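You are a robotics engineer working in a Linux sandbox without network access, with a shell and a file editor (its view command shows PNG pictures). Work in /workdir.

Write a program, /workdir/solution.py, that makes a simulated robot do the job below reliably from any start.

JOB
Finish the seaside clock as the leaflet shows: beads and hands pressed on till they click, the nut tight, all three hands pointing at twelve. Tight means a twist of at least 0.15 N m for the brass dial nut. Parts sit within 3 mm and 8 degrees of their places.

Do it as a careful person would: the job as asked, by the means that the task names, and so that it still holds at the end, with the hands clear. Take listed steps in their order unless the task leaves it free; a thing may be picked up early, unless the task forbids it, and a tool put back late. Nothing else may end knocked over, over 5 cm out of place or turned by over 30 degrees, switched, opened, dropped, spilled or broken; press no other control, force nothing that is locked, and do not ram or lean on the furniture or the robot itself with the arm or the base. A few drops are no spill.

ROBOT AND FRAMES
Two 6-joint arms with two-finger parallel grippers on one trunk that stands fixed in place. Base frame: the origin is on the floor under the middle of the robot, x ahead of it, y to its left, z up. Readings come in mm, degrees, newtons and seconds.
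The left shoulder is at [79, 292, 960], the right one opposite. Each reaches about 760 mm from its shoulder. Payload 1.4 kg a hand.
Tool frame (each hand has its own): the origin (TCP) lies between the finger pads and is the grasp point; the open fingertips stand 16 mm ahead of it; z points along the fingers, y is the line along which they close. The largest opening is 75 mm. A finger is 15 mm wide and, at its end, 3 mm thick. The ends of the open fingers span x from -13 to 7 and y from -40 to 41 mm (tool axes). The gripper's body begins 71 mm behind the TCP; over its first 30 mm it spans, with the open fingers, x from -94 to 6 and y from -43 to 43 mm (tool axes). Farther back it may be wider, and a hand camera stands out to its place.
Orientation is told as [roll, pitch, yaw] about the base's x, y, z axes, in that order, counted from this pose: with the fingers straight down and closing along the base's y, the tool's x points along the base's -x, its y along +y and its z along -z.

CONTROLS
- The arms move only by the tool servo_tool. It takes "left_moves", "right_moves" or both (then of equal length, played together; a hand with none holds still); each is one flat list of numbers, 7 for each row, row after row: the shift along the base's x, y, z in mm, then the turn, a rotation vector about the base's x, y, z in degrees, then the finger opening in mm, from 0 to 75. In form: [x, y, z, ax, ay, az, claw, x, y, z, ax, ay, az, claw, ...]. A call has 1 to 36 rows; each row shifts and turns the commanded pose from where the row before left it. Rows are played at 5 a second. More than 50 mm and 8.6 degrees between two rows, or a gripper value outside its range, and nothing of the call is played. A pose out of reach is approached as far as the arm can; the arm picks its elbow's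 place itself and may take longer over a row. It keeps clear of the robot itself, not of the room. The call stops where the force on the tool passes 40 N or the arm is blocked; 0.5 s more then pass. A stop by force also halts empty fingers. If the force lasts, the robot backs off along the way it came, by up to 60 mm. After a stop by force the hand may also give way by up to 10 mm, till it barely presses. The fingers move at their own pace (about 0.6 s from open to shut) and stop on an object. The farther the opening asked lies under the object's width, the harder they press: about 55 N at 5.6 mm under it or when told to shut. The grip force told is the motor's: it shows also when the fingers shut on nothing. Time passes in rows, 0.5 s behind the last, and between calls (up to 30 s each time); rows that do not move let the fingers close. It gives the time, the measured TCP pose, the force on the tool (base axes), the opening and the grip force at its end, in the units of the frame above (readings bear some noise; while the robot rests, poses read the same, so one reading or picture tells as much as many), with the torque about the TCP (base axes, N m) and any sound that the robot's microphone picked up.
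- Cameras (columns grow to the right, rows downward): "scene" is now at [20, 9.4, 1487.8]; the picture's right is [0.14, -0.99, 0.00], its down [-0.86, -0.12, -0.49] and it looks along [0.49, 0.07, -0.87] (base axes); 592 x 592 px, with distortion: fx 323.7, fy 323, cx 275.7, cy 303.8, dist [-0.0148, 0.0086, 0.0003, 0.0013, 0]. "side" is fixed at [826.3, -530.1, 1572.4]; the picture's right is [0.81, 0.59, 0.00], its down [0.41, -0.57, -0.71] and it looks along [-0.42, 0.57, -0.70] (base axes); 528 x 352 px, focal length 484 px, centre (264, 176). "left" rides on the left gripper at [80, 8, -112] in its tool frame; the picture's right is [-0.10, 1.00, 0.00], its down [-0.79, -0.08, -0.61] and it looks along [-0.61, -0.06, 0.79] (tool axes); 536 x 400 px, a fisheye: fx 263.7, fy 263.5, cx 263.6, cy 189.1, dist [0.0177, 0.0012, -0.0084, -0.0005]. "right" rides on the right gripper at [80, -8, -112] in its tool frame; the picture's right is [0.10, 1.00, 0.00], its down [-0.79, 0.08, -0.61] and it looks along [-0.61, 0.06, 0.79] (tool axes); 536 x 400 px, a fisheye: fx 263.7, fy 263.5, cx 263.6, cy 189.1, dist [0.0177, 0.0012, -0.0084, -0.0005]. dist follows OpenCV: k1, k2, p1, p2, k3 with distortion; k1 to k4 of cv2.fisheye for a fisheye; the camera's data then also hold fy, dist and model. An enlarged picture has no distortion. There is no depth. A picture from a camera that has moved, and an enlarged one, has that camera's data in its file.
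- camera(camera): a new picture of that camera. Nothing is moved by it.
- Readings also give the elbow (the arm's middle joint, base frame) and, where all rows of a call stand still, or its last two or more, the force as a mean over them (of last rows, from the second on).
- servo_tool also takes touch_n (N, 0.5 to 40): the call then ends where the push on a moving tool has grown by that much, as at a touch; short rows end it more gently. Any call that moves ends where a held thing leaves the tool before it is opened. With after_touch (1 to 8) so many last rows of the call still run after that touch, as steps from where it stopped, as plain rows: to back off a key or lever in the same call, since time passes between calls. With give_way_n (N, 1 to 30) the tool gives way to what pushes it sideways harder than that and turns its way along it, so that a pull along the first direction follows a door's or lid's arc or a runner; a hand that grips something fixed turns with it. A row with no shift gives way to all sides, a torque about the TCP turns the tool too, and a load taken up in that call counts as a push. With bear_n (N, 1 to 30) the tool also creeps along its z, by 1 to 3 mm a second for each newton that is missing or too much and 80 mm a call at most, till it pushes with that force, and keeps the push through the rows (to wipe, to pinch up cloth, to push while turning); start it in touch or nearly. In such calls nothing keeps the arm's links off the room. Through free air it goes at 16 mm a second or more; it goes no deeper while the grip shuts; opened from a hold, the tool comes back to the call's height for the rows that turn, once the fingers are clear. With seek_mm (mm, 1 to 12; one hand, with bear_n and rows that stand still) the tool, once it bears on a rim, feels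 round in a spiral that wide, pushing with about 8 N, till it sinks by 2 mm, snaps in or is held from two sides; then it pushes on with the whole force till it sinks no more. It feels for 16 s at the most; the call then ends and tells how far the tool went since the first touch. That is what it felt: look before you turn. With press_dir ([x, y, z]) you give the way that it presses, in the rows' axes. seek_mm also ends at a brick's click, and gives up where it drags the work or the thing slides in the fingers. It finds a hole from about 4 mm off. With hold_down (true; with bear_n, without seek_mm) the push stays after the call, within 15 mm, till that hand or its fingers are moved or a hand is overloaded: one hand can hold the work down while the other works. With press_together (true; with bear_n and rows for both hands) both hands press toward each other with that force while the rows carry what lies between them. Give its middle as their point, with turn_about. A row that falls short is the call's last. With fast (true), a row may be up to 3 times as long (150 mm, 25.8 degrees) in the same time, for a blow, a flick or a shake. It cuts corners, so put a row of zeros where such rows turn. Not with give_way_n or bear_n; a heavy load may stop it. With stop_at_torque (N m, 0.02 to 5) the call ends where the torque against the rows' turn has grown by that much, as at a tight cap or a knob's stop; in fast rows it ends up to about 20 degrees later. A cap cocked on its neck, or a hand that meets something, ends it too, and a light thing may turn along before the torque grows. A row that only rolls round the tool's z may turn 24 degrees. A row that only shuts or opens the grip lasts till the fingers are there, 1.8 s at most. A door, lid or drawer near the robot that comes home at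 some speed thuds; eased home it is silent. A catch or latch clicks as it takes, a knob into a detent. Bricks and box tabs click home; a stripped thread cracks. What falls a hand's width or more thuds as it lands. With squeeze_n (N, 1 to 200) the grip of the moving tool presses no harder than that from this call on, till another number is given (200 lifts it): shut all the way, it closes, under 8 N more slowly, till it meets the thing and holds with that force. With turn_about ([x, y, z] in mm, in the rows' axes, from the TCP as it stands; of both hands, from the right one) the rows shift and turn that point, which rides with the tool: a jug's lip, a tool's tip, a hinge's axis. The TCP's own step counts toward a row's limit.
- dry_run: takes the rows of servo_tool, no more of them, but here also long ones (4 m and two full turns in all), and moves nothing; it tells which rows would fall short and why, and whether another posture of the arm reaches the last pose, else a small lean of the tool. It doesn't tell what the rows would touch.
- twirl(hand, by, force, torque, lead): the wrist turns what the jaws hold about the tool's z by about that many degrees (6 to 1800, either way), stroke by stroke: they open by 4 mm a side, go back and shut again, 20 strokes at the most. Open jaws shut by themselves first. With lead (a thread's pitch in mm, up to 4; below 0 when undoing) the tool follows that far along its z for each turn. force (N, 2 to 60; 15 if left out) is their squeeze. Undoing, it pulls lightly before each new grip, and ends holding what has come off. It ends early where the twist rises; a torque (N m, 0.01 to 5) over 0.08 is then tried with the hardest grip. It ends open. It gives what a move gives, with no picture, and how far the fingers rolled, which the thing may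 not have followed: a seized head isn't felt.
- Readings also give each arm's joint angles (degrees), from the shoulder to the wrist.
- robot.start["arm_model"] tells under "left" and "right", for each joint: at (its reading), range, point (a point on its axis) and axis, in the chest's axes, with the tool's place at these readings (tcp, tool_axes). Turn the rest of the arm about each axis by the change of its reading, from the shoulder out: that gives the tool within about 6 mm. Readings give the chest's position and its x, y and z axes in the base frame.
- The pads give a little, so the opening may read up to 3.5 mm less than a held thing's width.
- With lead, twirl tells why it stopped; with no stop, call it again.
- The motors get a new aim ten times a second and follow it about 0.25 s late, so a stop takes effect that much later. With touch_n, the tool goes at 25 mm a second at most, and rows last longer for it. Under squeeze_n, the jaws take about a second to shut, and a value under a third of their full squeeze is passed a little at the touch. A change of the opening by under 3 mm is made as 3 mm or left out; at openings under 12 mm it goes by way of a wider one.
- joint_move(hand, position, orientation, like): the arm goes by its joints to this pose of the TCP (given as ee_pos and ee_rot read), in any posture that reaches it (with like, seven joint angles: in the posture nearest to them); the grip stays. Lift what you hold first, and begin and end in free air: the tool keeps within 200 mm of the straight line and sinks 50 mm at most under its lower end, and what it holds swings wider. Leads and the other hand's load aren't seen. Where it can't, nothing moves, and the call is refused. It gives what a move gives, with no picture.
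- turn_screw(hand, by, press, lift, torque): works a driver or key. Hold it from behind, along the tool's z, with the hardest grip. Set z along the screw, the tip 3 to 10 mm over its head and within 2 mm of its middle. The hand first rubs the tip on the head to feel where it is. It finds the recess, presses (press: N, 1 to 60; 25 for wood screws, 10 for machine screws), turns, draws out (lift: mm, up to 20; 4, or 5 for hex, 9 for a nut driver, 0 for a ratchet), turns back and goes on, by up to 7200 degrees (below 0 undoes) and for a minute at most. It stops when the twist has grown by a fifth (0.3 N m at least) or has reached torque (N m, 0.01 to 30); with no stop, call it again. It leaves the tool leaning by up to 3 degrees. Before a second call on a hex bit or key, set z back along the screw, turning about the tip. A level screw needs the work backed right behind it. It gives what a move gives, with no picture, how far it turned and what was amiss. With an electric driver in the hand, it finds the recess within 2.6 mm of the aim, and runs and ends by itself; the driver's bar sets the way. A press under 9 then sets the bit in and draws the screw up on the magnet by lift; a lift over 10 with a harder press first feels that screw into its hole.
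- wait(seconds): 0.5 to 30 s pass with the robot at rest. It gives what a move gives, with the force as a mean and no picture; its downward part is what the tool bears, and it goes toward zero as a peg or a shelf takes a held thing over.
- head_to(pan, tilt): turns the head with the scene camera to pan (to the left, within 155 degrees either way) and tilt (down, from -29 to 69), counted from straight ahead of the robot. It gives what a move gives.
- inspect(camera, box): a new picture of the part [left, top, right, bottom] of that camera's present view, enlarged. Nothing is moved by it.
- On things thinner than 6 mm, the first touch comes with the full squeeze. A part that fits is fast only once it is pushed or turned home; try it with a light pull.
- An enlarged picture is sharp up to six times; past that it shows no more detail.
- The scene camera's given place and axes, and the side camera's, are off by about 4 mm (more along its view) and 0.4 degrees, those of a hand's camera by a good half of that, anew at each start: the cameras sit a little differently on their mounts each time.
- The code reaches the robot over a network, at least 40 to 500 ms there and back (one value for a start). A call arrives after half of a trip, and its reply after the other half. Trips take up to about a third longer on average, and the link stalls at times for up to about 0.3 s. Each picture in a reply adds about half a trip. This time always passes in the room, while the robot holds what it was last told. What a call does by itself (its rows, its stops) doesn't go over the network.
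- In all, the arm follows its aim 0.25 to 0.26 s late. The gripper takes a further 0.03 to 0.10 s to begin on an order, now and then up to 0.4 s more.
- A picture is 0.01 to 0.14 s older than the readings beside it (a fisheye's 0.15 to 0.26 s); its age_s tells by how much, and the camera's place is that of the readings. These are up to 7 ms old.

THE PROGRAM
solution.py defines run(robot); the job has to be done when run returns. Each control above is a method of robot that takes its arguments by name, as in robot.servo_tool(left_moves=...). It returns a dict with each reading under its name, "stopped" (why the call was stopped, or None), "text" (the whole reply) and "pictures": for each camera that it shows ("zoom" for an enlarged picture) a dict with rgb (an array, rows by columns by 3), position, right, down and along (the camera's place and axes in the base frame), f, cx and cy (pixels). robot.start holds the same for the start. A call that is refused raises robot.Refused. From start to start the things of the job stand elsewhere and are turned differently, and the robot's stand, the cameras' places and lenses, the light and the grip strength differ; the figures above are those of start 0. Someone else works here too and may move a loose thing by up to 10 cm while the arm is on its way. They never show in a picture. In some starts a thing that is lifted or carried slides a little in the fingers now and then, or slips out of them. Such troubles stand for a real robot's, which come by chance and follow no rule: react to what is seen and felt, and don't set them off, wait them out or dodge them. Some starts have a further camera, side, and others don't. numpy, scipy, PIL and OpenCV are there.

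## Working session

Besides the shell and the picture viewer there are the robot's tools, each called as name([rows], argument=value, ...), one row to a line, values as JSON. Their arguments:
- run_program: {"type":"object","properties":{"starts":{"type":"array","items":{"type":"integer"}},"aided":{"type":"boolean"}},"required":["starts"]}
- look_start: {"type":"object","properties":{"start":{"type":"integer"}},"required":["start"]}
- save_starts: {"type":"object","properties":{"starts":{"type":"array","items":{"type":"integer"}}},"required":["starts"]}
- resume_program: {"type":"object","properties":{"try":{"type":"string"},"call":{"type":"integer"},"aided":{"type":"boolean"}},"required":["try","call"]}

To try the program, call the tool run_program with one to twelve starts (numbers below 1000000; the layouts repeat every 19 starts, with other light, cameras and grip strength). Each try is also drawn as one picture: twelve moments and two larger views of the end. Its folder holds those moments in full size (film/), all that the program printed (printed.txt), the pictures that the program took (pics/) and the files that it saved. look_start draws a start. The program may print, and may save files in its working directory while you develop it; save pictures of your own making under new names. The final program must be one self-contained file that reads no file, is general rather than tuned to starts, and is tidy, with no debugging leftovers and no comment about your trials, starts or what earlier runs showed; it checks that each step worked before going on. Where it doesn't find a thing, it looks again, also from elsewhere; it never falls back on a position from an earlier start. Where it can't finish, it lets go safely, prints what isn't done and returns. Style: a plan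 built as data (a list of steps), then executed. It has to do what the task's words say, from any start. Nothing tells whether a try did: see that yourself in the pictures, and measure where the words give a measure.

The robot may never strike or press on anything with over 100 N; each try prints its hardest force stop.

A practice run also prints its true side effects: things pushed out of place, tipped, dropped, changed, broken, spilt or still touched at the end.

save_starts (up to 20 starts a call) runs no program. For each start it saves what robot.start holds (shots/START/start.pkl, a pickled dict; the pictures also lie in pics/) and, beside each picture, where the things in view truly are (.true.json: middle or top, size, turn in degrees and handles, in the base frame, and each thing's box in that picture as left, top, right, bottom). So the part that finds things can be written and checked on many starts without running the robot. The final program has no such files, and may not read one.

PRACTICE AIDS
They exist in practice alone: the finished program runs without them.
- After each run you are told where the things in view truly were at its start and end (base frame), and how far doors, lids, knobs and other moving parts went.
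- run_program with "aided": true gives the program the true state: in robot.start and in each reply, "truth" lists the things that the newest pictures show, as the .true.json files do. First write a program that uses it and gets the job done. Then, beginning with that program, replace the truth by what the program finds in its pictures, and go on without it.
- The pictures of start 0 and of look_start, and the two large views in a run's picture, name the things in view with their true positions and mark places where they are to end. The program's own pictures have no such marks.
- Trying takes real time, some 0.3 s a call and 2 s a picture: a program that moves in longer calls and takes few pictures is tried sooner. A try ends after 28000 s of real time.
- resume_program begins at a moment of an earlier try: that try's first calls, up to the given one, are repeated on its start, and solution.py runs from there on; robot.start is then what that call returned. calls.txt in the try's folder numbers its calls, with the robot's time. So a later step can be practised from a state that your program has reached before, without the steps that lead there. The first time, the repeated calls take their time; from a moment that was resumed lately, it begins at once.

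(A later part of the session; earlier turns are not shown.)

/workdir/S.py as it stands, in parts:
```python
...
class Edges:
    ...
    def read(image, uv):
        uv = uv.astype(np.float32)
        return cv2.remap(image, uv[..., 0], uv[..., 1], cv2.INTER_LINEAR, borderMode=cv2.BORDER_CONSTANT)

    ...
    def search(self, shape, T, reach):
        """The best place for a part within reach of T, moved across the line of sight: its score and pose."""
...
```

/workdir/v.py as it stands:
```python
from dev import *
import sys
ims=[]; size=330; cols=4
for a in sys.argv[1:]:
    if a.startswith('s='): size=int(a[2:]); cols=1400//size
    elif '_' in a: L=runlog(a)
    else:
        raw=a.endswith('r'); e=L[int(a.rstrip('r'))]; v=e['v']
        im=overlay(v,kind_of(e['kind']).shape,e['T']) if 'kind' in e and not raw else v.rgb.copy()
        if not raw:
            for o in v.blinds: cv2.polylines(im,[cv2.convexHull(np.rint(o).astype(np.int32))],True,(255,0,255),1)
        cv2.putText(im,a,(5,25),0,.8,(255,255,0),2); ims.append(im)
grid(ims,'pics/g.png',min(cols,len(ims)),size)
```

run_program(starts=[57,58,60,62,69,75])

```text
start 57: the program ran to its end; ended at 1927 s after 1344 calls; force stops 0; side effects: none; picture: runs/021_start57/film.png
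truly, at the start (base frame, mm): white dial collar middle [273.0, 404.0, 761.0], turned -82.0 degrees; red flower bead middle [407.0, -160.0, 757.0], turned -82.0 degrees; pink flower bead middle [355.0, -27.0, 757.0], turned -65.0 degrees; white flower bead middle [456.0, -44.0, 757.0], turned -82.0 degrees; yellow flower bead middle [302.0, -253.0, 746.0], turned 39.0 degrees; white flower bead middle [392.0, -53.0, 757.0], turned -82.0 degrees; pink flower bead middle [505.0, -87.0, 757.0], turned -175.0 degrees; yellow flower bead middle [522.0, -8.0, 757.0], turned 152.0 degrees; pink flower bead middle [385.0, -119.0, 757.0], turned 171.0 degrees; white flower bead middle [319.0, -129.0, 757.0], turned -80.0 degrees; yellow flower bead middle [286.0, -76.0, 757.0], turned 147.0 degrees; white flower bead middle [451.0, -212.0, 746.0], turned 70.0 degrees; pink flower bead middle [385.0, 0.0, 757.0], turned -82.0 degrees; brass dial nut middle [257.0, 253.0, 755.0], turned 163.0 degrees; hour hand middle [382.0, 444.0, 762.0], turned -82.0 degrees; minute hand middle [402.0, 381.0, 762.0], turned -82.0 degrees
truly, at the end (base frame, mm): white dial collar middle [273.0, 404.0, 761.0], turned -82.0 degrees; red flower bead middle [407.0, -160.0, 757.0], turned -82.0 degrees; pink flower bead middle [355.0, -27.0, 757.0], turned -65.0 degrees; white flower bead middle [456.0, -44.0, 757.0], turned -82.0 degrees; yellow flower bead middle [302.0, -253.0, 746.0], turned 39.0 degrees; white flower bead middle [392.0, -53.0, 757.0], turned -82.0 degrees; pink flower bead middle [505.0, -87.0, 757.0], turned -175.0 degrees; yellow flower bead middle [522.0, -8.0, 757.0], turned 152.0 degrees; pink flower bead middle [385.0, -119.0, 757.0], turned 171.0 degrees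; white flower bead middle [319.0, -129.0, 757.0], turned -80.0 degrees; yellow flower bead middle [286.0, -76.0, 757.0], turned 147.0 degrees; white flower bead middle [451.0, -212.0, 746.0], turned 70.0 degrees; pink flower bead middle [385.0, 0.0, 757.0], turned -82.0 degrees; brass dial nut middle [257.0, 253.0, 755.0], turned 163.0 degrees; hour hand middle [433.0, 153.0, 790.0], turned -84.0 degrees; minute hand middle [443.0, 155.0, 797.0], turned -81.0 degrees
Stopped: no second hand is to be seen. Not done: the second hand on the arbor.

start 58: the program ran to its end; ended at 808 s after 716 calls; force stops 0; side effects: none; picture: runs/021_start58/film.png
truly, at the start (base frame, mm): white dial collar middle [318.0, 248.0, 761.0], turned -85.0 degrees; red flower bead middle [423.0, -322.0, 757.0], turned -85.0 degrees; pink flower bead middle [282.0, -88.0, 757.0], turned 0.0 degrees; white flower bead middle [479.0, -209.0, 757.0], turned -85.0 degrees; yellow flower bead middle [359.0, -327.0, 757.0], turned -85.0 degrees; white flower bead middle [414.0, -214.0, 757.0], turned -85.0 degrees; pink flower bead middle [468.0, -267.0, 757.0], turned -71.0 degrees; yellow flower bead middle [506.0, -152.0, 757.0], turned -89.0 degrees; pink flower bead middle [432.0, -282.0, 757.0], turned -21.0 degrees; white flower bead middle [354.0, -274.0, 757.0], turned -85.0 degrees; yellow flower bead middle [311.0, -247.0, 757.0], turned -116.0 degrees; white flower bead middle [480.0, -331.0, 757.0], turned -20.0 degrees; pink flower bead middle [391.0, -152.0, 757.0], turned 52.0 degrees; brass dial nut middle [318.0, 199.0, 755.0], turned 89.0 degrees; hour hand middle [430.0, 283.0, 762.0], turned -85.0 degrees; minute hand middle [446.0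, 219.0, 762.0], turned -85.0 degrees
truly, at the end (base frame, mm): white dial collar middle [318.0, 248.0, 761.0], turned -85.0 degrees; red flower bead middle [423.0, -322.0, 757.0], turned -85.0 degrees; pink flower bead middle [282.0, -88.0, 757.0], turned 0.0 degrees; white flower bead middle [479.0, -209.0, 757.0], turned -85.0 degrees; yellow flower bead middle [359.0, -327.0, 757.0], turned -85.0 degrees; white flower bead middle [414.0, -214.0, 757.0], turned -85.0 degrees; pink flower bead middle [468.0, -267.0, 757.0], turned -71.0 degrees; yellow flower bead middle [506.0, -152.0, 757.0], turned -89.0 degrees; pink flower bead middle [432.0, -282.0, 757.0], turned -21.0 degrees; white flower bead middle [354.0, -274.0, 757.0], turned -85.0 degrees; yellow flower bead middle [311.0, -247.0, 757.0], turned -116.0 degrees; white flower bead middle [479.0, -331.0, 757.0], turned -20.0 degrees; pink flower bead middle [391.0, -152.0, 757.0], turned 52.0 degrees; brass dial nut middle [318.0, 199.0, 755.0], turned 88.0 degrees; hour hand middle [462.0, -25.0, 790.0], turned -131.0 degrees; minute hand middle [446.0, 219.0, 762.0], turned -85.0 degrees
Stopped: the fingers do not get round the hour hand. Not done: the hour hand on the arbor; the minute hand on the arbor; the second hand on the arbor.

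start 60: the program ran to its end; ended at 374 s after 258 calls; force stops 0; side effects: none; picture: runs/021_start60/film.png
truly, at the start (base frame, mm): white dial collar middle [359.0, 335.0, 761.0], turned -100.0 degrees; red flower bead middle [265.0, -252.0, 757.0], turned 49.0 degrees; pink flower bead middle [203.0, 26.0, 746.0], turned 137.0 degrees; white flower bead middle [370.0, -141.0, 757.0], turned -66.0 degrees; yellow flower bead middle [218.0, -272.0, 749.0], turned -9.0 degrees; white flower bead middle [300.0, -133.0, 757.0], turned 6.0 degrees; pink flower bead middle [421.0, -192.0, 757.0], turned -125.0 degrees; yellow flower bead middle [403.0, -95.0, 757.0], turned -100.0 degrees; pink flower bead middle [290.0, -178.0, 757.0], turned 173.0 degrees; white flower bead middle [241.0, -210.0, 757.0], turned 15.0 degrees; yellow flower bead middle [195.0, -106.0, 746.0], turned -93.0 degrees; white flower bead middle [375.0, -254.0, 757.0], turned -100.0 degrees; pink flower bead middle [357.0, -81.0, 757.0], turned -1.0 degrees; brass dial nut middle [270.0, 265.0, 751.0], turned 25.0 degrees; hour hand middle [475.0, 340.0, 762.0], turned -100.0 degrees; minute hand middle [474.0, 274.0, 762.0], turned -100.0 degrees
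truly, at the end (base frame, mm): white dial collar middle [359.0, 335.0, 761.0], turned -100.0 degrees; red flower bead middle [265.0, -252.0, 757.0], turned 49.0 degrees; pink flower bead middle [203.0, 26.0, 746.0], turned 137.0 degrees; white flower bead middle [370.0, -141.0, 757.0], turned -66.0 degrees; yellow flower bead middle [218.0, -272.0, 749.0], turned -9.0 degrees; white flower bead middle [300.0, -133.0, 757.0], turned 6.0 degrees; pink flower bead middle [421.0, -192.0, 757.0], turned -125.0 degrees; yellow flower bead middle [403.0, -95.0, 757.0], turned -100.0 degrees; pink flower bead middle [290.0, -178.0, 757.0], turned 173.0 degrees; white flower bead middle [241.0, -210.0, 757.0], turned 15.0 degrees; yellow flower bead middle [195.0, -106.0, 746.0], turned -93.0 degrees; white flower bead middle [375.0, -254.0, 757.0], turned -100.0 degrees; pink flower bead middle [357.0, -81.0, 757.0], turned -1.0 degrees; brass dial nut middle [270.0, 265.0, 751.0], turned 24.0 degrees; hour hand middle [433.0, 48.0, 790.0], turned -98.0 degrees; minute hand middle [444.0, 47.0, 797.0], turned -98.0 degrees
The clock is finished.

start 62: the program ran to its end; ended at 475 s after 392 calls; force stops 0; side effects: none; picture: runs/021_start62/film.png
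truly, at the start (base frame, mm): white dial collar middle [451.0, 222.0, 761.0], turned -90.0 degrees; red flower bead middle [488.0, -369.0, 757.0], turned -2.0 degrees; pink flower bead middle [366.0, -223.0, 746.0], turned 100.0 degrees; white flower bead middle [619.0, -250.0, 757.0], turned -5.0 degrees; yellow flower bead middle [464.0, -436.0, 746.0], turned 108.0 degrees; white flower bead middle [504.0, -247.0, 757.0], turned -90.0 degrees; pink flower bead middle [527.0, -341.0, 757.0], turned 167.0 degrees; yellow flower bead middle [547.0, -180.0, 757.0], turned 35.0 degrees; pink flower bead middle [491.0, -327.0, 757.0], turned 26.0 degrees; white flower bead middle [419.0, -352.0, 757.0], turned -123.0 degrees; yellow flower bead middle [439.0, -247.0, 757.0], turned -90.0 degrees; white flower bead middle [598.0, -420.0, 746.0], turned 96.0 degrees; pink flower bead middle [508.0, -211.0, 757.0], turned 11.0 degrees; brass dial nut middle [388.0, 51.0, 755.0], turned 173.0 degrees; hour hand middle [565.0, 246.0, 762.0], turned -90.0 degrees; minute hand middle [575.0, 181.0, 762.0], turned -90.0 degrees
truly, at the end (base frame, mm): white dial collar middle [451.0, 222.0, 761.0], turned -90.0 degrees; red flower bead middle [488.0, -369.0, 757.0], turned -2.0 degrees; pink flower bead middle [366.0, -223.0, 746.0], turned 100.0 degrees; white flower bead middle [619.0, -250.0, 757.0], turned -5.0 degrees; yellow flower bead middle [464.0, -436.0, 746.0], turned 108.0 degrees; white flower bead middle [504.0, -247.0, 757.0], turned -90.0 degrees; pink flower bead middle [527.0, -341.0, 757.0], turned 167.0 degrees; yellow flower bead middle [547.0, -180.0, 757.0], turned 35.0 degrees; pink flower bead middle [491.0, -327.0, 757.0], turned 26.0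 degrees; white flower bead middle [419.0, -352.0, 757.0], turned -123.0 degrees; yellow flower bead middle [439.0, -247.0, 757.0], turned -90.0 degrees; white flower bead middle [598.0, -420.0, 746.0], turned 96.0 degrees; pink flower bead middle [508.0, -211.0, 757.0], turned 11.0 degrees; brass dial nut middle [388.0, 51.0, 755.0], turned 173.0 degrees; hour hand middle [574.0, -49.0, 790.0], turned -88.0 degrees; minute hand middle [584.0, -50.0, 797.0], turned -91.0 degrees
The clock is finished.

start 69: the program ran to its end; ended at 288 s after 248 calls; force stops 0; side effects: none; picture: runs/021_start69/film.png
truly, at the start (base frame, mm): white dial collar middle [270.0, 432.0, 761.0], turned -81.0 degrees; red flower bead middle [453.0, -185.0, 746.0], turned 78.0 degrees; pink flower bead middle [355.0, 30.0, 757.0], turned -19.0 degrees; white flower bead middle [488.0, -25.0, 757.0], turned 167.0 degrees; yellow flower bead middle [341.0, -207.0, 746.0], turned -24.0 degrees; white flower bead middle [403.0, -2.0, 757.0], turned 165.0 degrees; pink flower bead middle [460.0, -102.0, 757.0], turned 7.0 degrees; yellow flower bead middle [519.0, 42.0, 757.0], turned 69.0 degrees; pink flower bead middle [407.0, -75.0, 757.0], turned -81.0 degrees; white flower bead middle [293.0, -106.0, 757.0], turned -25.0 degrees; yellow flower bead middle [371.0, -32.0, 757.0], turned -143.0 degrees; white flower bead middle [394.0, -193.0, 746.0], turned 8.0 degrees; pink flower bead middle [390.0, 31.0, 757.0], turned -81.0 degrees; brass dial nut middle [332.0, 292.0, 755.0], turned -83.0 degrees; hour hand middle [378.0, 475.0, 762.0], turned -81.0 degrees; minute hand middle [399.0, 413.0, 762.0], turned -81.0 degrees
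truly, at the end (base frame, mm): white dial collar middle [270.0, 432.0, 761.0], turned -81.0 degrees; red flower bead middle [453.0, -185.0, 746.0], turned 78.0 degrees; pink flower bead middle [355.0, 30.0, 757.0], turned -19.0 degrees; white flower bead middle [488.0, -25.0, 757.0], turned 167.0 degrees; yellow flower bead middle [341.0, -207.0, 746.0], turned -24.0 degrees; white flower bead middle [403.0, -2.0, 757.0], turned 165.0 degrees; pink flower bead middle [460.0, -102.0, 757.0], turned 7.0 degrees; yellow flower bead middle [519.0, 42.0, 757.0], turned 69.0 degrees; pink flower bead middle [407.0, -75.0, 757.0], turned -81.0 degrees; white flower bead middle [293.0, -106.0, 757.0], turned -25.0 degrees; yellow flower bead middle [371.0, -32.0, 757.0], turned -143.0 degrees; white flower bead middle [394.0, -193.0, 746.0], turned 8.0 degrees; pink flower bead middle [390.0, 31.0, 757.0], turned -81.0 degrees; brass dial nut middle [332.0, 292.0, 755.0], turned -83.0 degrees; hour hand middle [435.0, 186.0, 790.0], turned -80.0 degrees; minute hand middle [445.0, 187.0, 797.0], turned -80.0 degrees
The clock is finished.

start 75: the program ran to its end; ended at 320 s after 308 calls; force stops 0; side effects: none; picture: runs/021_start75/film.png
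truly, at the start (base frame, mm): white dial collar middle [421.0, 348.0, 761.0], turned -87.0 degrees; red flower bead middle [538.0, -215.0, 757.0], turned 27.0 degrees; pink flower bead middle [462.0, -42.0, 757.0], turned 102.0 degrees; white flower bead middle [608.0, -131.0, 757.0], turned 109.0 degrees; yellow flower bead middle [423.0, -293.0, 746.0], turned -106.0 degrees; white flower bead middle [504.0, -117.0, 757.0], turned -87.0 degrees; pink flower bead middle [587.0, -169.0, 757.0], turned -85.0 degrees; yellow flower bead middle [600.0, -46.0, 757.0], turned 29.0 degrees; pink flower bead middle [495.0, -168.0, 757.0], turned 118.0 degrees; white flower bead middle [441.0, -194.0, 757.0], turned -99.0 degrees; yellow flower bead middle [439.0, -121.0, 757.0], turned -87.0 degrees; white flower bead middle [618.0, -292.0, 746.0], turned 60.0 degrees; pink flower bead middle [501.0, -63.0, 757.0], turned -87.0 degrees; brass dial nut middle [451.0, 293.0, 755.0], turned -26.0 degrees; hour hand middle [533.0, 380.0, 762.0], turned -87.0 degrees; minute hand middle [548.0, 315.0, 762.0], turned -87.0 degrees
truly, at the end (base frame, mm): white dial collar middle [421.0, 348.0, 761.0], turned -87.0 degrees; red flower bead middle [538.0, -215.0, 757.0], turned 27.0 degrees; pink flower bead middle [462.0, -42.0, 757.0], turned 102.0 degrees; white flower bead middle [608.0, -131.0, 757.0], turned 109.0 degrees; yellow flower bead middle [423.0, -293.0, 746.0], turned -106.0 degrees; white flower bead middle [504.0, -117.0, 757.0], turned -87.0 degrees; pink flower bead middle [587.0, -169.0, 757.0], turned -85.0 degrees; yellow flower bead middle [600.0, -46.0, 757.0], turned 29.0 degrees; pink flower bead middle [495.0, -168.0, 757.0], turned 118.0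 degrees; white flower bead middle [441.0, -194.0, 757.0], turned -99.0 degrees; yellow flower bead middle [439.0, -121.0, 757.0], turned -87.0 degrees; white flower bead middle [618.0, -292.0, 746.0], turned 60.0 degrees; pink flower bead middle [501.0, -63.0, 757.0], turned -87.0 degrees; brass dial nut middle [451.0, 293.0, 755.0], turned -26.0 degrees; hour hand middle [561.0, 86.0, 790.0], turned -87.0 degrees; minute hand middle [523.0, 304.0, 760.0], turned 81.0 degrees
Stopped: the minute hand is out of reach. Not done: the minute hand on the arbor; the second hand on the arbor.
```

```bash
cd /workdir; for s in 57 58 60 62 69 75; do echo "--- $s"; grep -E "=====|TROUBLE|off_twelve|HEARD|TESTTURN|torque|DIAL MOVED|STOPPED|END" runs/021_start$s/log.txt | cut -c1-150 | awk '{ $1=$1; print }' | head -32; done
```

```text
--- 57
===== the hour hand on the arbor call 48 t 78.8
off_twelve 42 2.7
off_twelve 46 -1.7
HEARD snap
off_twelve 50 -1.6
===== the minute hand on the arbor call 123 t 177.1
off_twelve 67 0.8
HEARD snap
off_twelve 71 1.3
===== the second hand on the arbor call 186 t 259.2
TROUBLE carry_out the second hand does not sit on the arbor | call 215 pic 86 | carry_out click click seated
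===== the second hand on the arbor AGAIN call 231 t 306.4
TROUBLE carry_out no second hand is to be seen | call 374 pic 148 | carry_out fetch find
===== the second hand on the arbor AGAIN call 390 t 535.0
TROUBLE carry_out no second hand is to be seen | call 533 pic 210 | carry_out fetch find
===== the second hand on the arbor AGAIN call 549 t 764.9
TROUBLE carry_out no second hand is to be seen | call 692 pic 272 | carry_out fetch find
===== the second hand on the arbor AGAIN call 708 t 995.9
TROUBLE carry_out no second hand is to be seen | call 851 pic 334 | carry_out fetch find
===== the second hand on the arbor AGAIN call 867 t 1228.9
TROUBLE carry_out no second hand is to be seen | call 1010 pic 396 | carry_out fetch find
===== the second hand on the arbor AGAIN call 1026 t 1459.7
TROUBLE carry_out no second hand is to be seen | call 1169 pic 458 | carry_out fetch find
===== the second hand on the arbor AGAIN call 1185 t 1688.3
TROUBLE carry_out no second hand is to be seen | call 1328 pic 520 | carry_out fetch find
END call 1344 cpu 292
--- 58
===== the hour hand on the arbor call 46 t 69.0
off_twelve 40 4.3
off_twelve 44 0.3
HEARD snap
off_twelve 48 9.4
off_twelve 52 9.7
sight 53 True [-0.3 -0.1 0. 0.1 0. -0.6] DIAL MOVED [ 0.4 0.5 0. 0. 0. -5.1]
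off_twelve 56 10.0
off_twelve 60 10.1
off_twelve 64 10.2
TROUBLE carry_out the hour hand did not click in its place | call 170 pic 64 | carry_out click click
===== the hour hand on the arbor AGAIN call 186 t 214.4
off_twelve 81 9.0
TROUBLE carry_out the fingers do not get round the hour hand | call 214 pic 81 | carry_out click click take_again
===== the hour hand on the arbor AGAIN call 230 t 262.8
off_twelve 98 9.5
off_twelve 102 9.4
off_twelve 106 9.4
off_twelve 110 9.5
sight 111 True [-0.1 -1.6 -0.4 -0. -0.1 -1.7] DIAL MOVED [-1.1 -0.1 0. 0. 0. -9. ]
off_twelve 114 9.5
sight 115 True [-0.1 0. 0.1 0. -0.1 0. ] DIAL MOVED [ 0.2 -1.1 0. 0. 0. -4.8]
off_twelve 118 9.6
sight 119 True [-0.1 0. 0.3 0. -0.1 0. ] DIAL MOVED [ 0. -1.2 0. 0. 0. -3.4]
off_twelve 122 9.7
TROUBLE carry_out the hour hand did not click in its place | call 317 pic 122 | carry_out click click
===== the hour hand on the arbor AGAIN call 333 t 375.1
off_twelve 139 9.2
off_twelve 143 9.6
off_twelve 147 9.9
off_twelve 151 10.2
off_twelve 155 8.7
--- 60
===== the hour hand on the arbor call 46 t 82.8
off_twelve 40 1.9
HEARD snap
off_twelve 44 2.0
===== the minute hand on the arbor call 112 t 173.2
off_twelve 60 2.2
off_twelve 64 -0.1
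HEARD snap
off_twelve 68 2.1
===== the second hand on the arbor call 194 t 284.1
off_twelve 84 -3.4
off_twelve 88 2.3
HEARD snap
off_twelve 92 1.1
END call 258 cpu 25
--- 62
===== the hour hand on the arbor call 46 t 71.6
off_twelve 40 1.2
HEARD snap
off_twelve 44 2.4
===== the minute hand on the arbor call 128 t 170.4
off_twelve 64 -8.6
off_twelve 68 -0.3
HEARD snap
off_twelve 72 -0.6
TESTTURN before
torque [0.03, 0.06, 0.19]
torque [0.03, 0.03, 0.3]
torque [-0.04, -0.02, 0.34]
torque [0.0, 0.13, 0.42]
torque [0.03, 0.08, 0.4]
off_twelve 79 0.5
TESTTURN done
off_twelve 83 0.3
===== the second hand on the arbor call 214 t 261.7
off_twelve 102 4.8
HEARD snap
TROUBLE carry_out the fingers did not shut on the second hand | call 273 pic 102 | carry_out click click take_again shut_on
===== the second hand on the arbor AGAIN call 289 t 343.5
off_twelve 119 5.4
off_twelve 123 5.5
off_twelve 127 5.3
off_twelve 131 5.3
off_twelve 135 5.4
off_twelve 139 5.1
off_twelve 143 4.6
END call 392 cpu 38
--- 69
===== the hour hand on the arbor call 46 t 66.4
off_twelve 40 2.5
off_twelve 44 0.4
HEARD snap
off_twelve 48 1.0
===== the minute hand on the arbor call 117 t 143.0
off_twelve 64 -0.1
HEARD snap
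off_twelve 68 0.4
===== the second hand on the arbor call 178 t 209.8
off_twelve 84 4.3
off_twelve 88 0.8
HEARD snap
off_twelve 92 2.2
END call 248 cpu 24
--- 75
===== the hour hand on the arbor call 46 t 59.1
HEARD snap
off_twelve 40 -0.6
===== the minute hand on the arbor call 95 t 103.4
STOPPED stopped in row 5 (left hand): the held thing left the tool; the commanded pose is now the measured one
TROUBLE carry_out the part slipped from the left hand | call 109 pic 47 | carry_out thread travel trace _send
===== the minute hand on the arbor AGAIN call 125 t 123.4
TROUBLE carry_out the fingers did not shut on the minute hand | call 155 pic 73 | carry_out fetch pick shut_on
===== the minute hand on the arbor AGAIN call 171 t 181.1
TROUBLE carry_out the fingers did not shut on the minute hand | call 187 pic 89 | carry_out fetch pick shut_on
===== the minute hand on the arbor AGAIN call 203 t 213.4
TROUBLE carry_out the minute hand is out of reach | call 208 pic 102 | carry_out fetch way_to_fetch
===== the minute hand on the arbor AGAIN call 224 t 234.9
TROUBLE carry_out the minute hand is out of reach | call 229 pic 115 | carry_out fetch way_to_fetch
===== the minute hand on the arbor AGAIN call 245 t 255.6
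TROUBLE carry_out the minute hand is out of reach | call 250 pic 128 | carry_out fetch way_to_fetch
===== the minute hand on the arbor AGAIN call 266 t 276.2
TROUBLE carry_out the minute hand is out of reach | call 271 pic 141 | carry_out fetch way_to_fetch
===== the minute hand on the arbor AGAIN call 287 t 297.1
TROUBLE carry_out the minute hand is out of reach | call 292 pic 154 | carry_out fetch way_to_fetch
END call 308 cpu 86
```

```bash
cd /workdir && sed -n '/===== the second hand on the arbor call/,/AGAIN/p' runs/021_start57/log.txt | cut -c1-130; python3 v.py s=460 021_start57 79r 82r 83 84r 021_start58 33r 36r
```

```text
(no output)
```

View /workdir/pics/g.png

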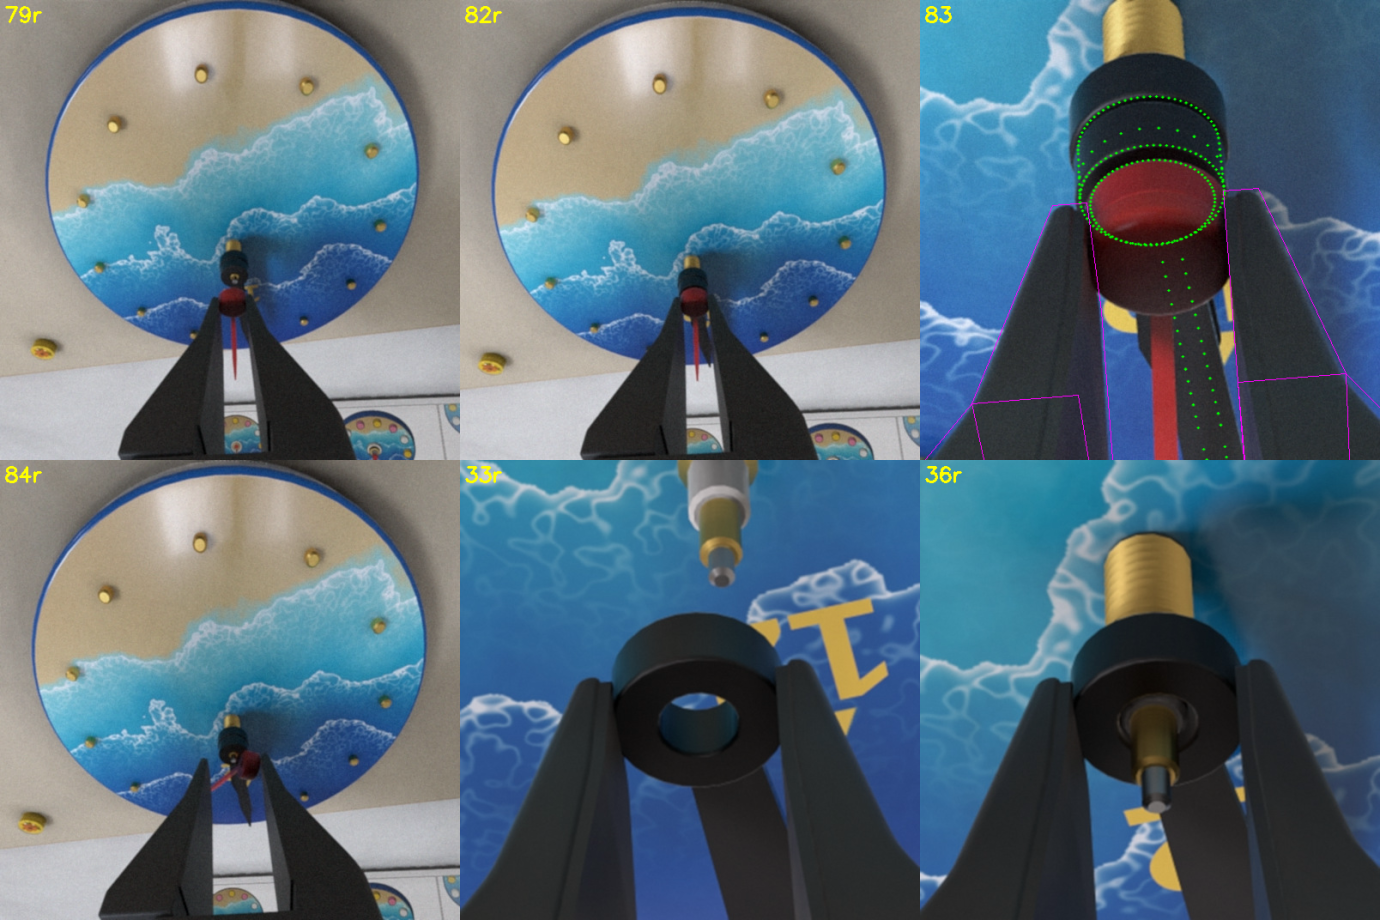

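```bash
cd /workdir && for s in 57 60 62 69; do echo "--- $s"; awk '/===== the second/{c++} c==1' runs/021_start$s/log.txt | awk '/THREAD/{t=1} t' | grep -vE "settle|^ *sight" | cut -c1-120 | awk '{ $1=$1; print }' | head -24; done; python3 v.py s=350 021_start75 68r 68 71r 73 84 89r 100r 101r; sed -n '/minute hand on the arbor AGAIN/,$p' runs/021_start75/log.txt | grep -E "find|way|examine|refit" | head -22 | cut -c1-170
```

```text
--- 57
THREAD call 198
refit 80 0.34 [ 0.1 0. -0. -0.4 -0.3 0. ] tool [ 2.6 -0.2 18.6] w 11.9
press 3 [-1. 0.4 28.9] [-1.03, 0.15, 3.41]
refit 83 0.47 [-1.4 -0.5 -7.4 -1.1 3.9 0.1] tool [ 5.5 -0.6 25.6] w 11.9
press 0 [-1.4 0.7 29.9] [-2.82, 0.95, -0.73]
CLICK call 212
refit 86 0.02 [ 0. -0.5 -1.3 0.4 -0.4 -0. ] tool [ 2.8 -1. 22.3] w 24.1
on_post None
TROUBLE carry_out the second hand does not sit on the arbor | call 215 pic 86 | carry_out click click seated
RECOVER call 215
note c0.95 y0.83 n0.79 r0.78 y0.75 w0.74 p0.73 w0.73 w0.73 p0.72 p0.70 y0.69 p0.68 w0.67/179
--- 60
THREAD call 207
refit 77 0.39 [-0.1 0. 0.1 -0.4 -0.1 -0. ] tool [ 2.9 -0.1 18.8] w 12.0
press 3 [ 1.2 0. 27. ] [-0.81, 0.17, 4.08]
refit 80 0.47 [-1.7 0.3 -7.5 0.9 5.6 0.1] tool [ 6.2 -0.3 25.7] w 12.0
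press 0 [ 1.4 -0.1 27.9] [-1.76, 1.08, -0.24]
CLICK call 219
refit 83 0.53 [-0. 0.1 0.9 1.2 2.2 0.1] tool [ 3.9 -0.1 16.9] w 23.9
on_post [-0.1 0.1 1.5 0.8 2.4 0.1]
off_twelve 84 -3.4
refit 87 0.49 [-0.1 0. 1.2 0.7 2.4 0. ] tool [ 2.3 -1.1 20.6] w 23.9
on_post [-0.1 -0. 1.4 0.3 2.5 0. ]
off_twelve 88 2.3
press 6 [-0.3 0.2 28.1] [-4.26, 2.12, 7.04]
HEARD snap
press 9 [-0.7 0.8 27. ] [-3.16, 1.25, 10.55]
press 0 [-0.4 0.2 28. ] [0.82, -0.82, 1.45]
refit 91 0.53 [-0. -0. 0.8 0.2 0.2 0. ] tool [ 3.1 -0.4 20.2] w 23.2
on_post [ 0. -0. -0.2 0.1 0.2 0. ]
off_twelve 92 1.1
refit 95 0.55 [-0. -0. 0. -0.4 0.3 -0. ] tool [ 5.5 -1.5 41.7] w 72.2
on_post [-0. -0. -0.2 -0.5 0.3 -0. ]
END call 258 cpu 25
--- 62
THREAD call 225
refit 92 0.46 [-0.1 0. 0.1 -0.3 0.2 -0. ] tool [ 5.2 -0.3 18.8] w 11.5
press 3 [ 3.8 -3.4 28.1] [3.44, -2.34, 5.18]
refit 95 0.42 [-0.1 0.1 0.1 0. -0.3 0. ] tool [ 5.2 -0.2 18.6] w 11.5
press 0 [ 6.1 -3.6 32. ] [-3.08, 3.04, -0.44]
press 3 [ 0.4 -0.5 27.3] [-3.9, 2.58, 4.28]
refit 98 0.37 [-0. 0. -0.1 0.4 0.1 -0. ] tool [ 6.2 -0.1 16.9] w 11.5
press 0 [ 1.5 -0.6 30.5] [-4.76, 3.69, 0.15]
CLICK call 257
refit 101 0.47 [-0.1 -0.1 1. -1.1 2.1 -0. ] tool [11. 1.1 18.1] w 23.8
on_post [-0.1 -0.1 1.6 -1.1 2.1 -0. ]
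off_twelve 102 4.8
HEARD snap
TROUBLE carry_out the fingers did not shut on the second hand | call 273 pic 102 | carry_out click click take_again shut
RECOVER call 273
note c0.96 r0.78 y0.77 y0.76 y0.75 w0.73 n0.72 w0.70 p0.68 s0.68 p0.68 w0.68 p0.65 w0.62/179 p0.61
--- 69
THREAD call 193
refit 77 0.39 [ 0. -0.1 0.1 -2.1 -0.6 0. ] tool [ 1.9 -0.2 19.5] w 11.8
press 3 [ 0.5 -0. 26.5] [1.48, -0.76, 4.21]
refit 80 0.44 [-1.4 -0.4 -7.1 -0.3 2.7 -0.2] tool [ 4.6 -0.6 26.2] w 11.8
press 0 [ 1.3 -0.3 27.5] [-1.1, 0.12, -0.73]
CLICK call 216
refit 83 0.52 [-0.1 -0.1 0.9 -0.3 2.6 0. ] tool [ 2.7 -0.3 17.4] w 23.9
on_post [-0.1 -0. 1.5 0.2 2.6 0. ]
off_twelve 84 4.3
refit 87 0.53 [-0.1 -0. 1.3 -0.3 2.4 0. ] tool [ 3.9 -0.4 17.4] w 23.9
on_post [-0.1 -0. 1.5 0.1 2.4 0. ]
off_twelve 88 0.8
press 6 [-1. 0.4 27.2] [-1.38, 0.64, 6.24]
HEARD snap
press 9 [-0.9 0.4 25.7] [1.07, -0.18, 9.74]
press 0 [-0. 0. 27.1] [-1.08, 1.09, 1.02]
refit 91 0.56 [ 0. -0.1 0.8 -0. -0.1 0. ] tool [ 3.7 -0.1 18.1] w 23.9
on_post [-0. -0.1 -0.2 -0. -0.1 0. ]
off_twelve 92 2.2
refit 95 0.60 [-0. -0. 0.4 -0.3 -0.2 -0. ] tool [ 8. -0.2 39.7] w 72.6
on_post [-0. -0. -0.2 -0.4 -0.1 -0. ]
END call 248 cpu 24
 refit 60 0.10 [-0.   0.  -0.8  0.1  0.2 -0. ] tool [14.9  0.8 40.7] w 25.8
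find minute hand s0.55 lean37 hd12 [518.7 310.9 755.1]
way left cost 15.1 hd 57 tilt 28 pinch 0 RELAY to left 1.8s
examine 71 minute hand s0.55 lean37 hd12 [518.7 310.9 755.1] -> minute hand s0.40 lean41 hd13 [516.6 312.3 755.5]
refit 72 0.71 [-0.  -0.4  0.2 -0.1 -0.  -0. ] tool [ 8.7  5.  42.5] w 44.9
refit 73 0.60 [ 0.2 -0.8 -0.5 -0.  -0.   0.1] tool [-3.4 -0.2 19.1] w 26.9
 refit 86 0.10 [-0.   0.  -0.9  0.  -0.1 -0. ] tool [14.5 -0.  41.2] w 25.8
find minute hand s0.40 lean41 hd13 [516.6 312.3 755.5]
way left cost 18.1 hd 58 tilt 28 pinch 0 RELAY to left 1.7s
examine 87 minute hand s0.40 lean41 hd13 [516.6 312.3 755.5] -> minute hand s0.43 lean44 hd17 [520.6 310.2 755.6]
refit 88 0.73 [ 0.5  0.3 -0.  -0.1 -0.   0.2] tool [ 5.4 -5.  42.9] w 44.9
refit 89 0.62 [ 0.7  1.7  0.3 -0.1 -0.   1.3] tool [-4.7  2.4 20.9] w 25.8
 refit 102 0.10 [-0.   0.1 -0.9  0.1  0.3 -0. ] tool [11.4  0.9 39.2] w 25.8
find minute hand s0.75 lean0 hd171 [558.1 306.8 751. ]
TROUBLE carry_out the minute hand is out of reach | call 208 pic 102 | carry_out fetch way_to_fetch
 refit 115 0.09 [ 0.   0.1 -1.   0.1 -0.  -0. ] tool [ 7.5  1.8 38.5] w 25.8
find minute hand s0.76 lean0 hd171 [558.1 306.8 751. ]
TROUBLE carry_out the minute hand is out of reach | call 229 pic 115 | carry_out fetch way_to_fetch
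 refit 128 0.09 [-0.   0.  -0.9  0.1  0.3 -0. ] tool [ 7.2 -1.2 39.2] w 25.8
find minute hand s0.76 lean0 hd171 [558.1 306.8 751. ]
TROUBLE carry_out the minute hand is out of reach | call 250 pic 128 | carry_out fetch way_to_fetch
 refit 141 0.07 [-0.   0.1 -0.9  0.1  0.3 -0. ] tool [ 6.5  1.3 39. ] w 25.8
```

View /workdir/pics/g.png

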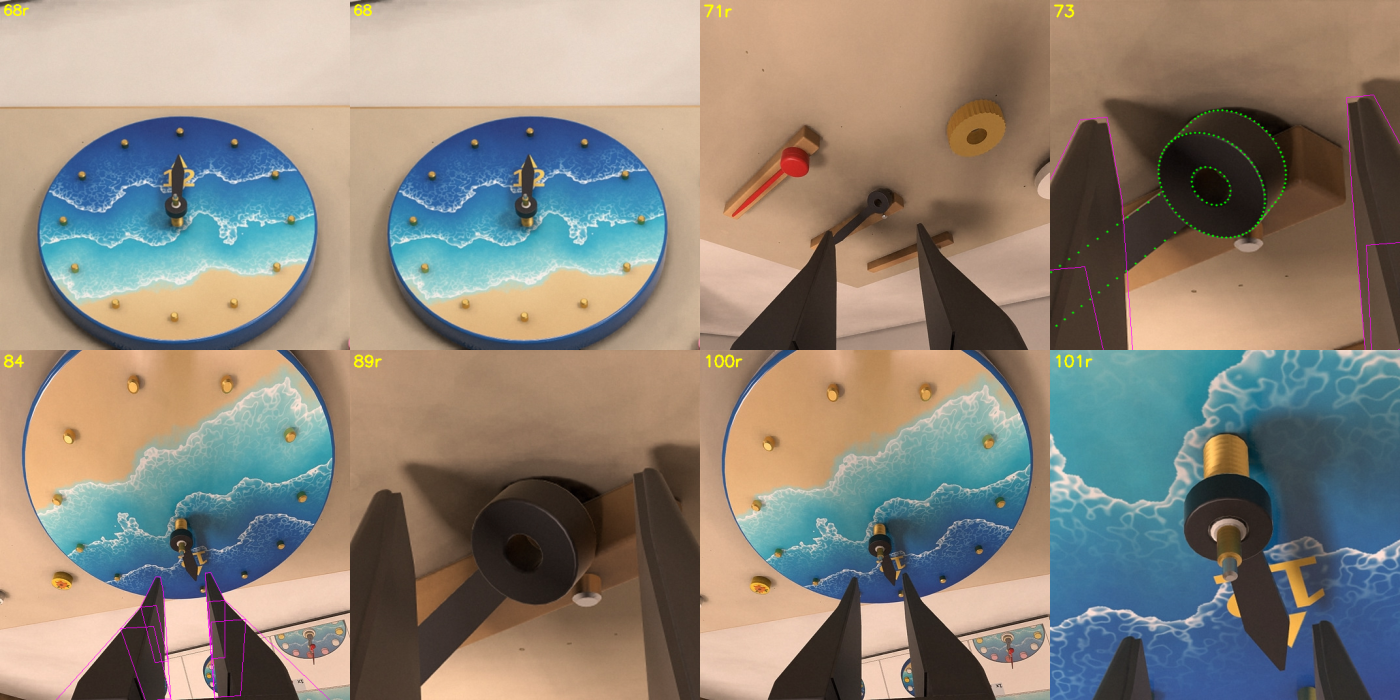

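```bash
cd /workdir && python3 v.py s=400 021_start57 94r 98r 99r; cat t4.py | head -50
```

```text
from dev import *
from S import *
import time,sys
class R: pass
for i in map(int,sys.argv[1:]):
    r=R(); r.start=start(i); link=Link(r); arms=[Arm(link,h) for h in HANDS]
    c,a=board(i); d=Dial.__new__(Dial); d.T=pose([*c,DIAL_Z],turn([0,0,a])); b=Bench(d)
    P=[]
    for t in things(i):
        for k in KINDS[:6]:
            if k.name.split()[0] in t['name'].split() and ('bead' in k.name)==('bead' in t['name']):
                ax=turn([0,0,90 if t['tilt']==88 else a])@turn([0,-t['tilt'],0]); p=np.array(t['centre'],float)
                g=b.ground(p) if t['tilt'] in(0,180) else 740
                P.append(Part(k,pinned(np.r_[p[:2],g+k.shape.drop(ax)],k.shape.middle,ax),.8))
    for k,y in zip(KINDS[6:],(296,231,166)): P.append(Part(k,b.frame@pose([-10,y,759]),.8))
    b.note(P); out=[]; t0=time.time()
    for s in PLAN:
        c=[p for p in b.loose if p.kind is s.kind]
        if not c: out.append('MISSING'); continue
        p=min(c,key=lambda p:level_distance(middle_of(p),apply(d.T,s.post.foot))+3*lean_of(p))
        txt=s.kind.name[0]+':'; rc=4
        for n in range(5):
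            try: w,tk=way_to_fetch(arms,b,p,s,rc)
            except Trouble as e: txt+=str(e); break
            txt+='%s%d(%.0f)'%(w.arm.hand[0].upper(),w.grip.tilt,w.cost)+('' if w.grip.pinch is None else 'P%s'%w.grip.pinch); b.forget(p)
            if w.goal is not None: break
            h=as_held(p,w.grip.on(p)); rest=way_to_rest(resting_places(w.arm,b,p,tk),h); ax=rest.grip.axes@h.T[:3,:3]; l=angle_between(ax[:,2],UP)
            tgt=UP if l<60 else -UP if l>120 else unit(ax[:,2]*[1,1,0]); ax=swing(ax[:,2],tgt)@ax
            txt+='>t%d/l%d>'%(round(tool_tilt(rest.grip.axes)),l)
            p=p._replace(T=pinned(rest.goal+UP*p.kind.shape.drop(ax),p.kind.shape.middle,ax)); b.note([p],True); rc*=2
        out.append(txt); b.fitted.append(p._replace(T=s.pose)); b.update()
    print(i,'%.0fs'%(time.time()-t0),' '.join(out))
```

View /workdir/pics/g.png

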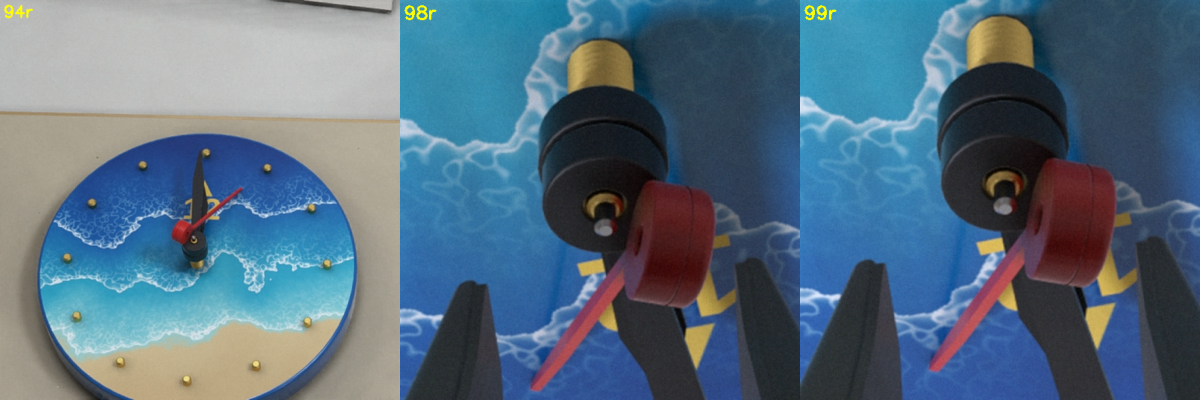

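```bash
cd /workdir && python3 - <<'EOF'
import re,glob,collections,numpy as np
D=collections.defaultdict(list);F=collections.defaultdict(list)
for f in glob.glob('runs/019*/log.txt')+glob.glob('runs/021*/log.txt'):
    k=None
    L=open(f).read().split('\n')
    for i,l in enumerate(L):
        if '=====' in l and 'AGAIN' not in l: k=l.split()[3] if 'bead' in l else l.split()[2]; sn=0
        if 'HEARD snap' in l: sn=1; F[f[5:16]].append(L[i+1].split()[1] if 'press' in L[i+1] else '?')
        m=re.search(r'on_post \[(.*)\]',l)
        if m: D[k,sn].append(float(m[1].split()[2]))
for k,v in sorted(D.items()): print(k,len(v),np.percentile(v,[0,10,50,90,100]).round(1))
for k,v in F.items(): print(k,' '.join(v))
EOF
```

```text
('bead', 0) 43 [0.5 0.7 0.9 1.1 1.4]
('bead', 1) 88 [-2.2 -0.4 -0.3 -0.1  0.1]
('collar', 0) 3 [-1.2 -1.1 -0.6 -0.6 -0.6]
('hour', 0) 13 [1.2 1.2 1.2 1.3 1.3]
('hour', 1) 57 [-0.8 -0.7 -0.6 -0.6 -0.5]
('minute', 0) 9 [1.2 1.2 1.3 1.4 1.4]
('minute', 1) 17 [-0.6 -0.6 -0.5 -0.4 -0.4]
('nut', 0) 51 [-4.9 -4.7 -2.7 -0.4  0. ]
('second', 0) 5 [1.4 1.4 1.5 1.6 1.6]
('second', 1) 13 [-0.2 -0.2 -0.1 -0.1  0. ]
019_start42 12 6 6 9 12 9 9
019_start45 6 9 12 3 6 9 12 6 9 12 12 9 6 6
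019_start46 6 12 9 9 3 9 9 9 12 9 12 9 12 12
019_start38 9 9 3 9 12 9 9 9 9 6 12 9 6 9
021_start69 9 9 9
021_start60 9 12 9
021_start75 3
021_start58 12
021_start57 9 9
021_start62 9 12 ?
```

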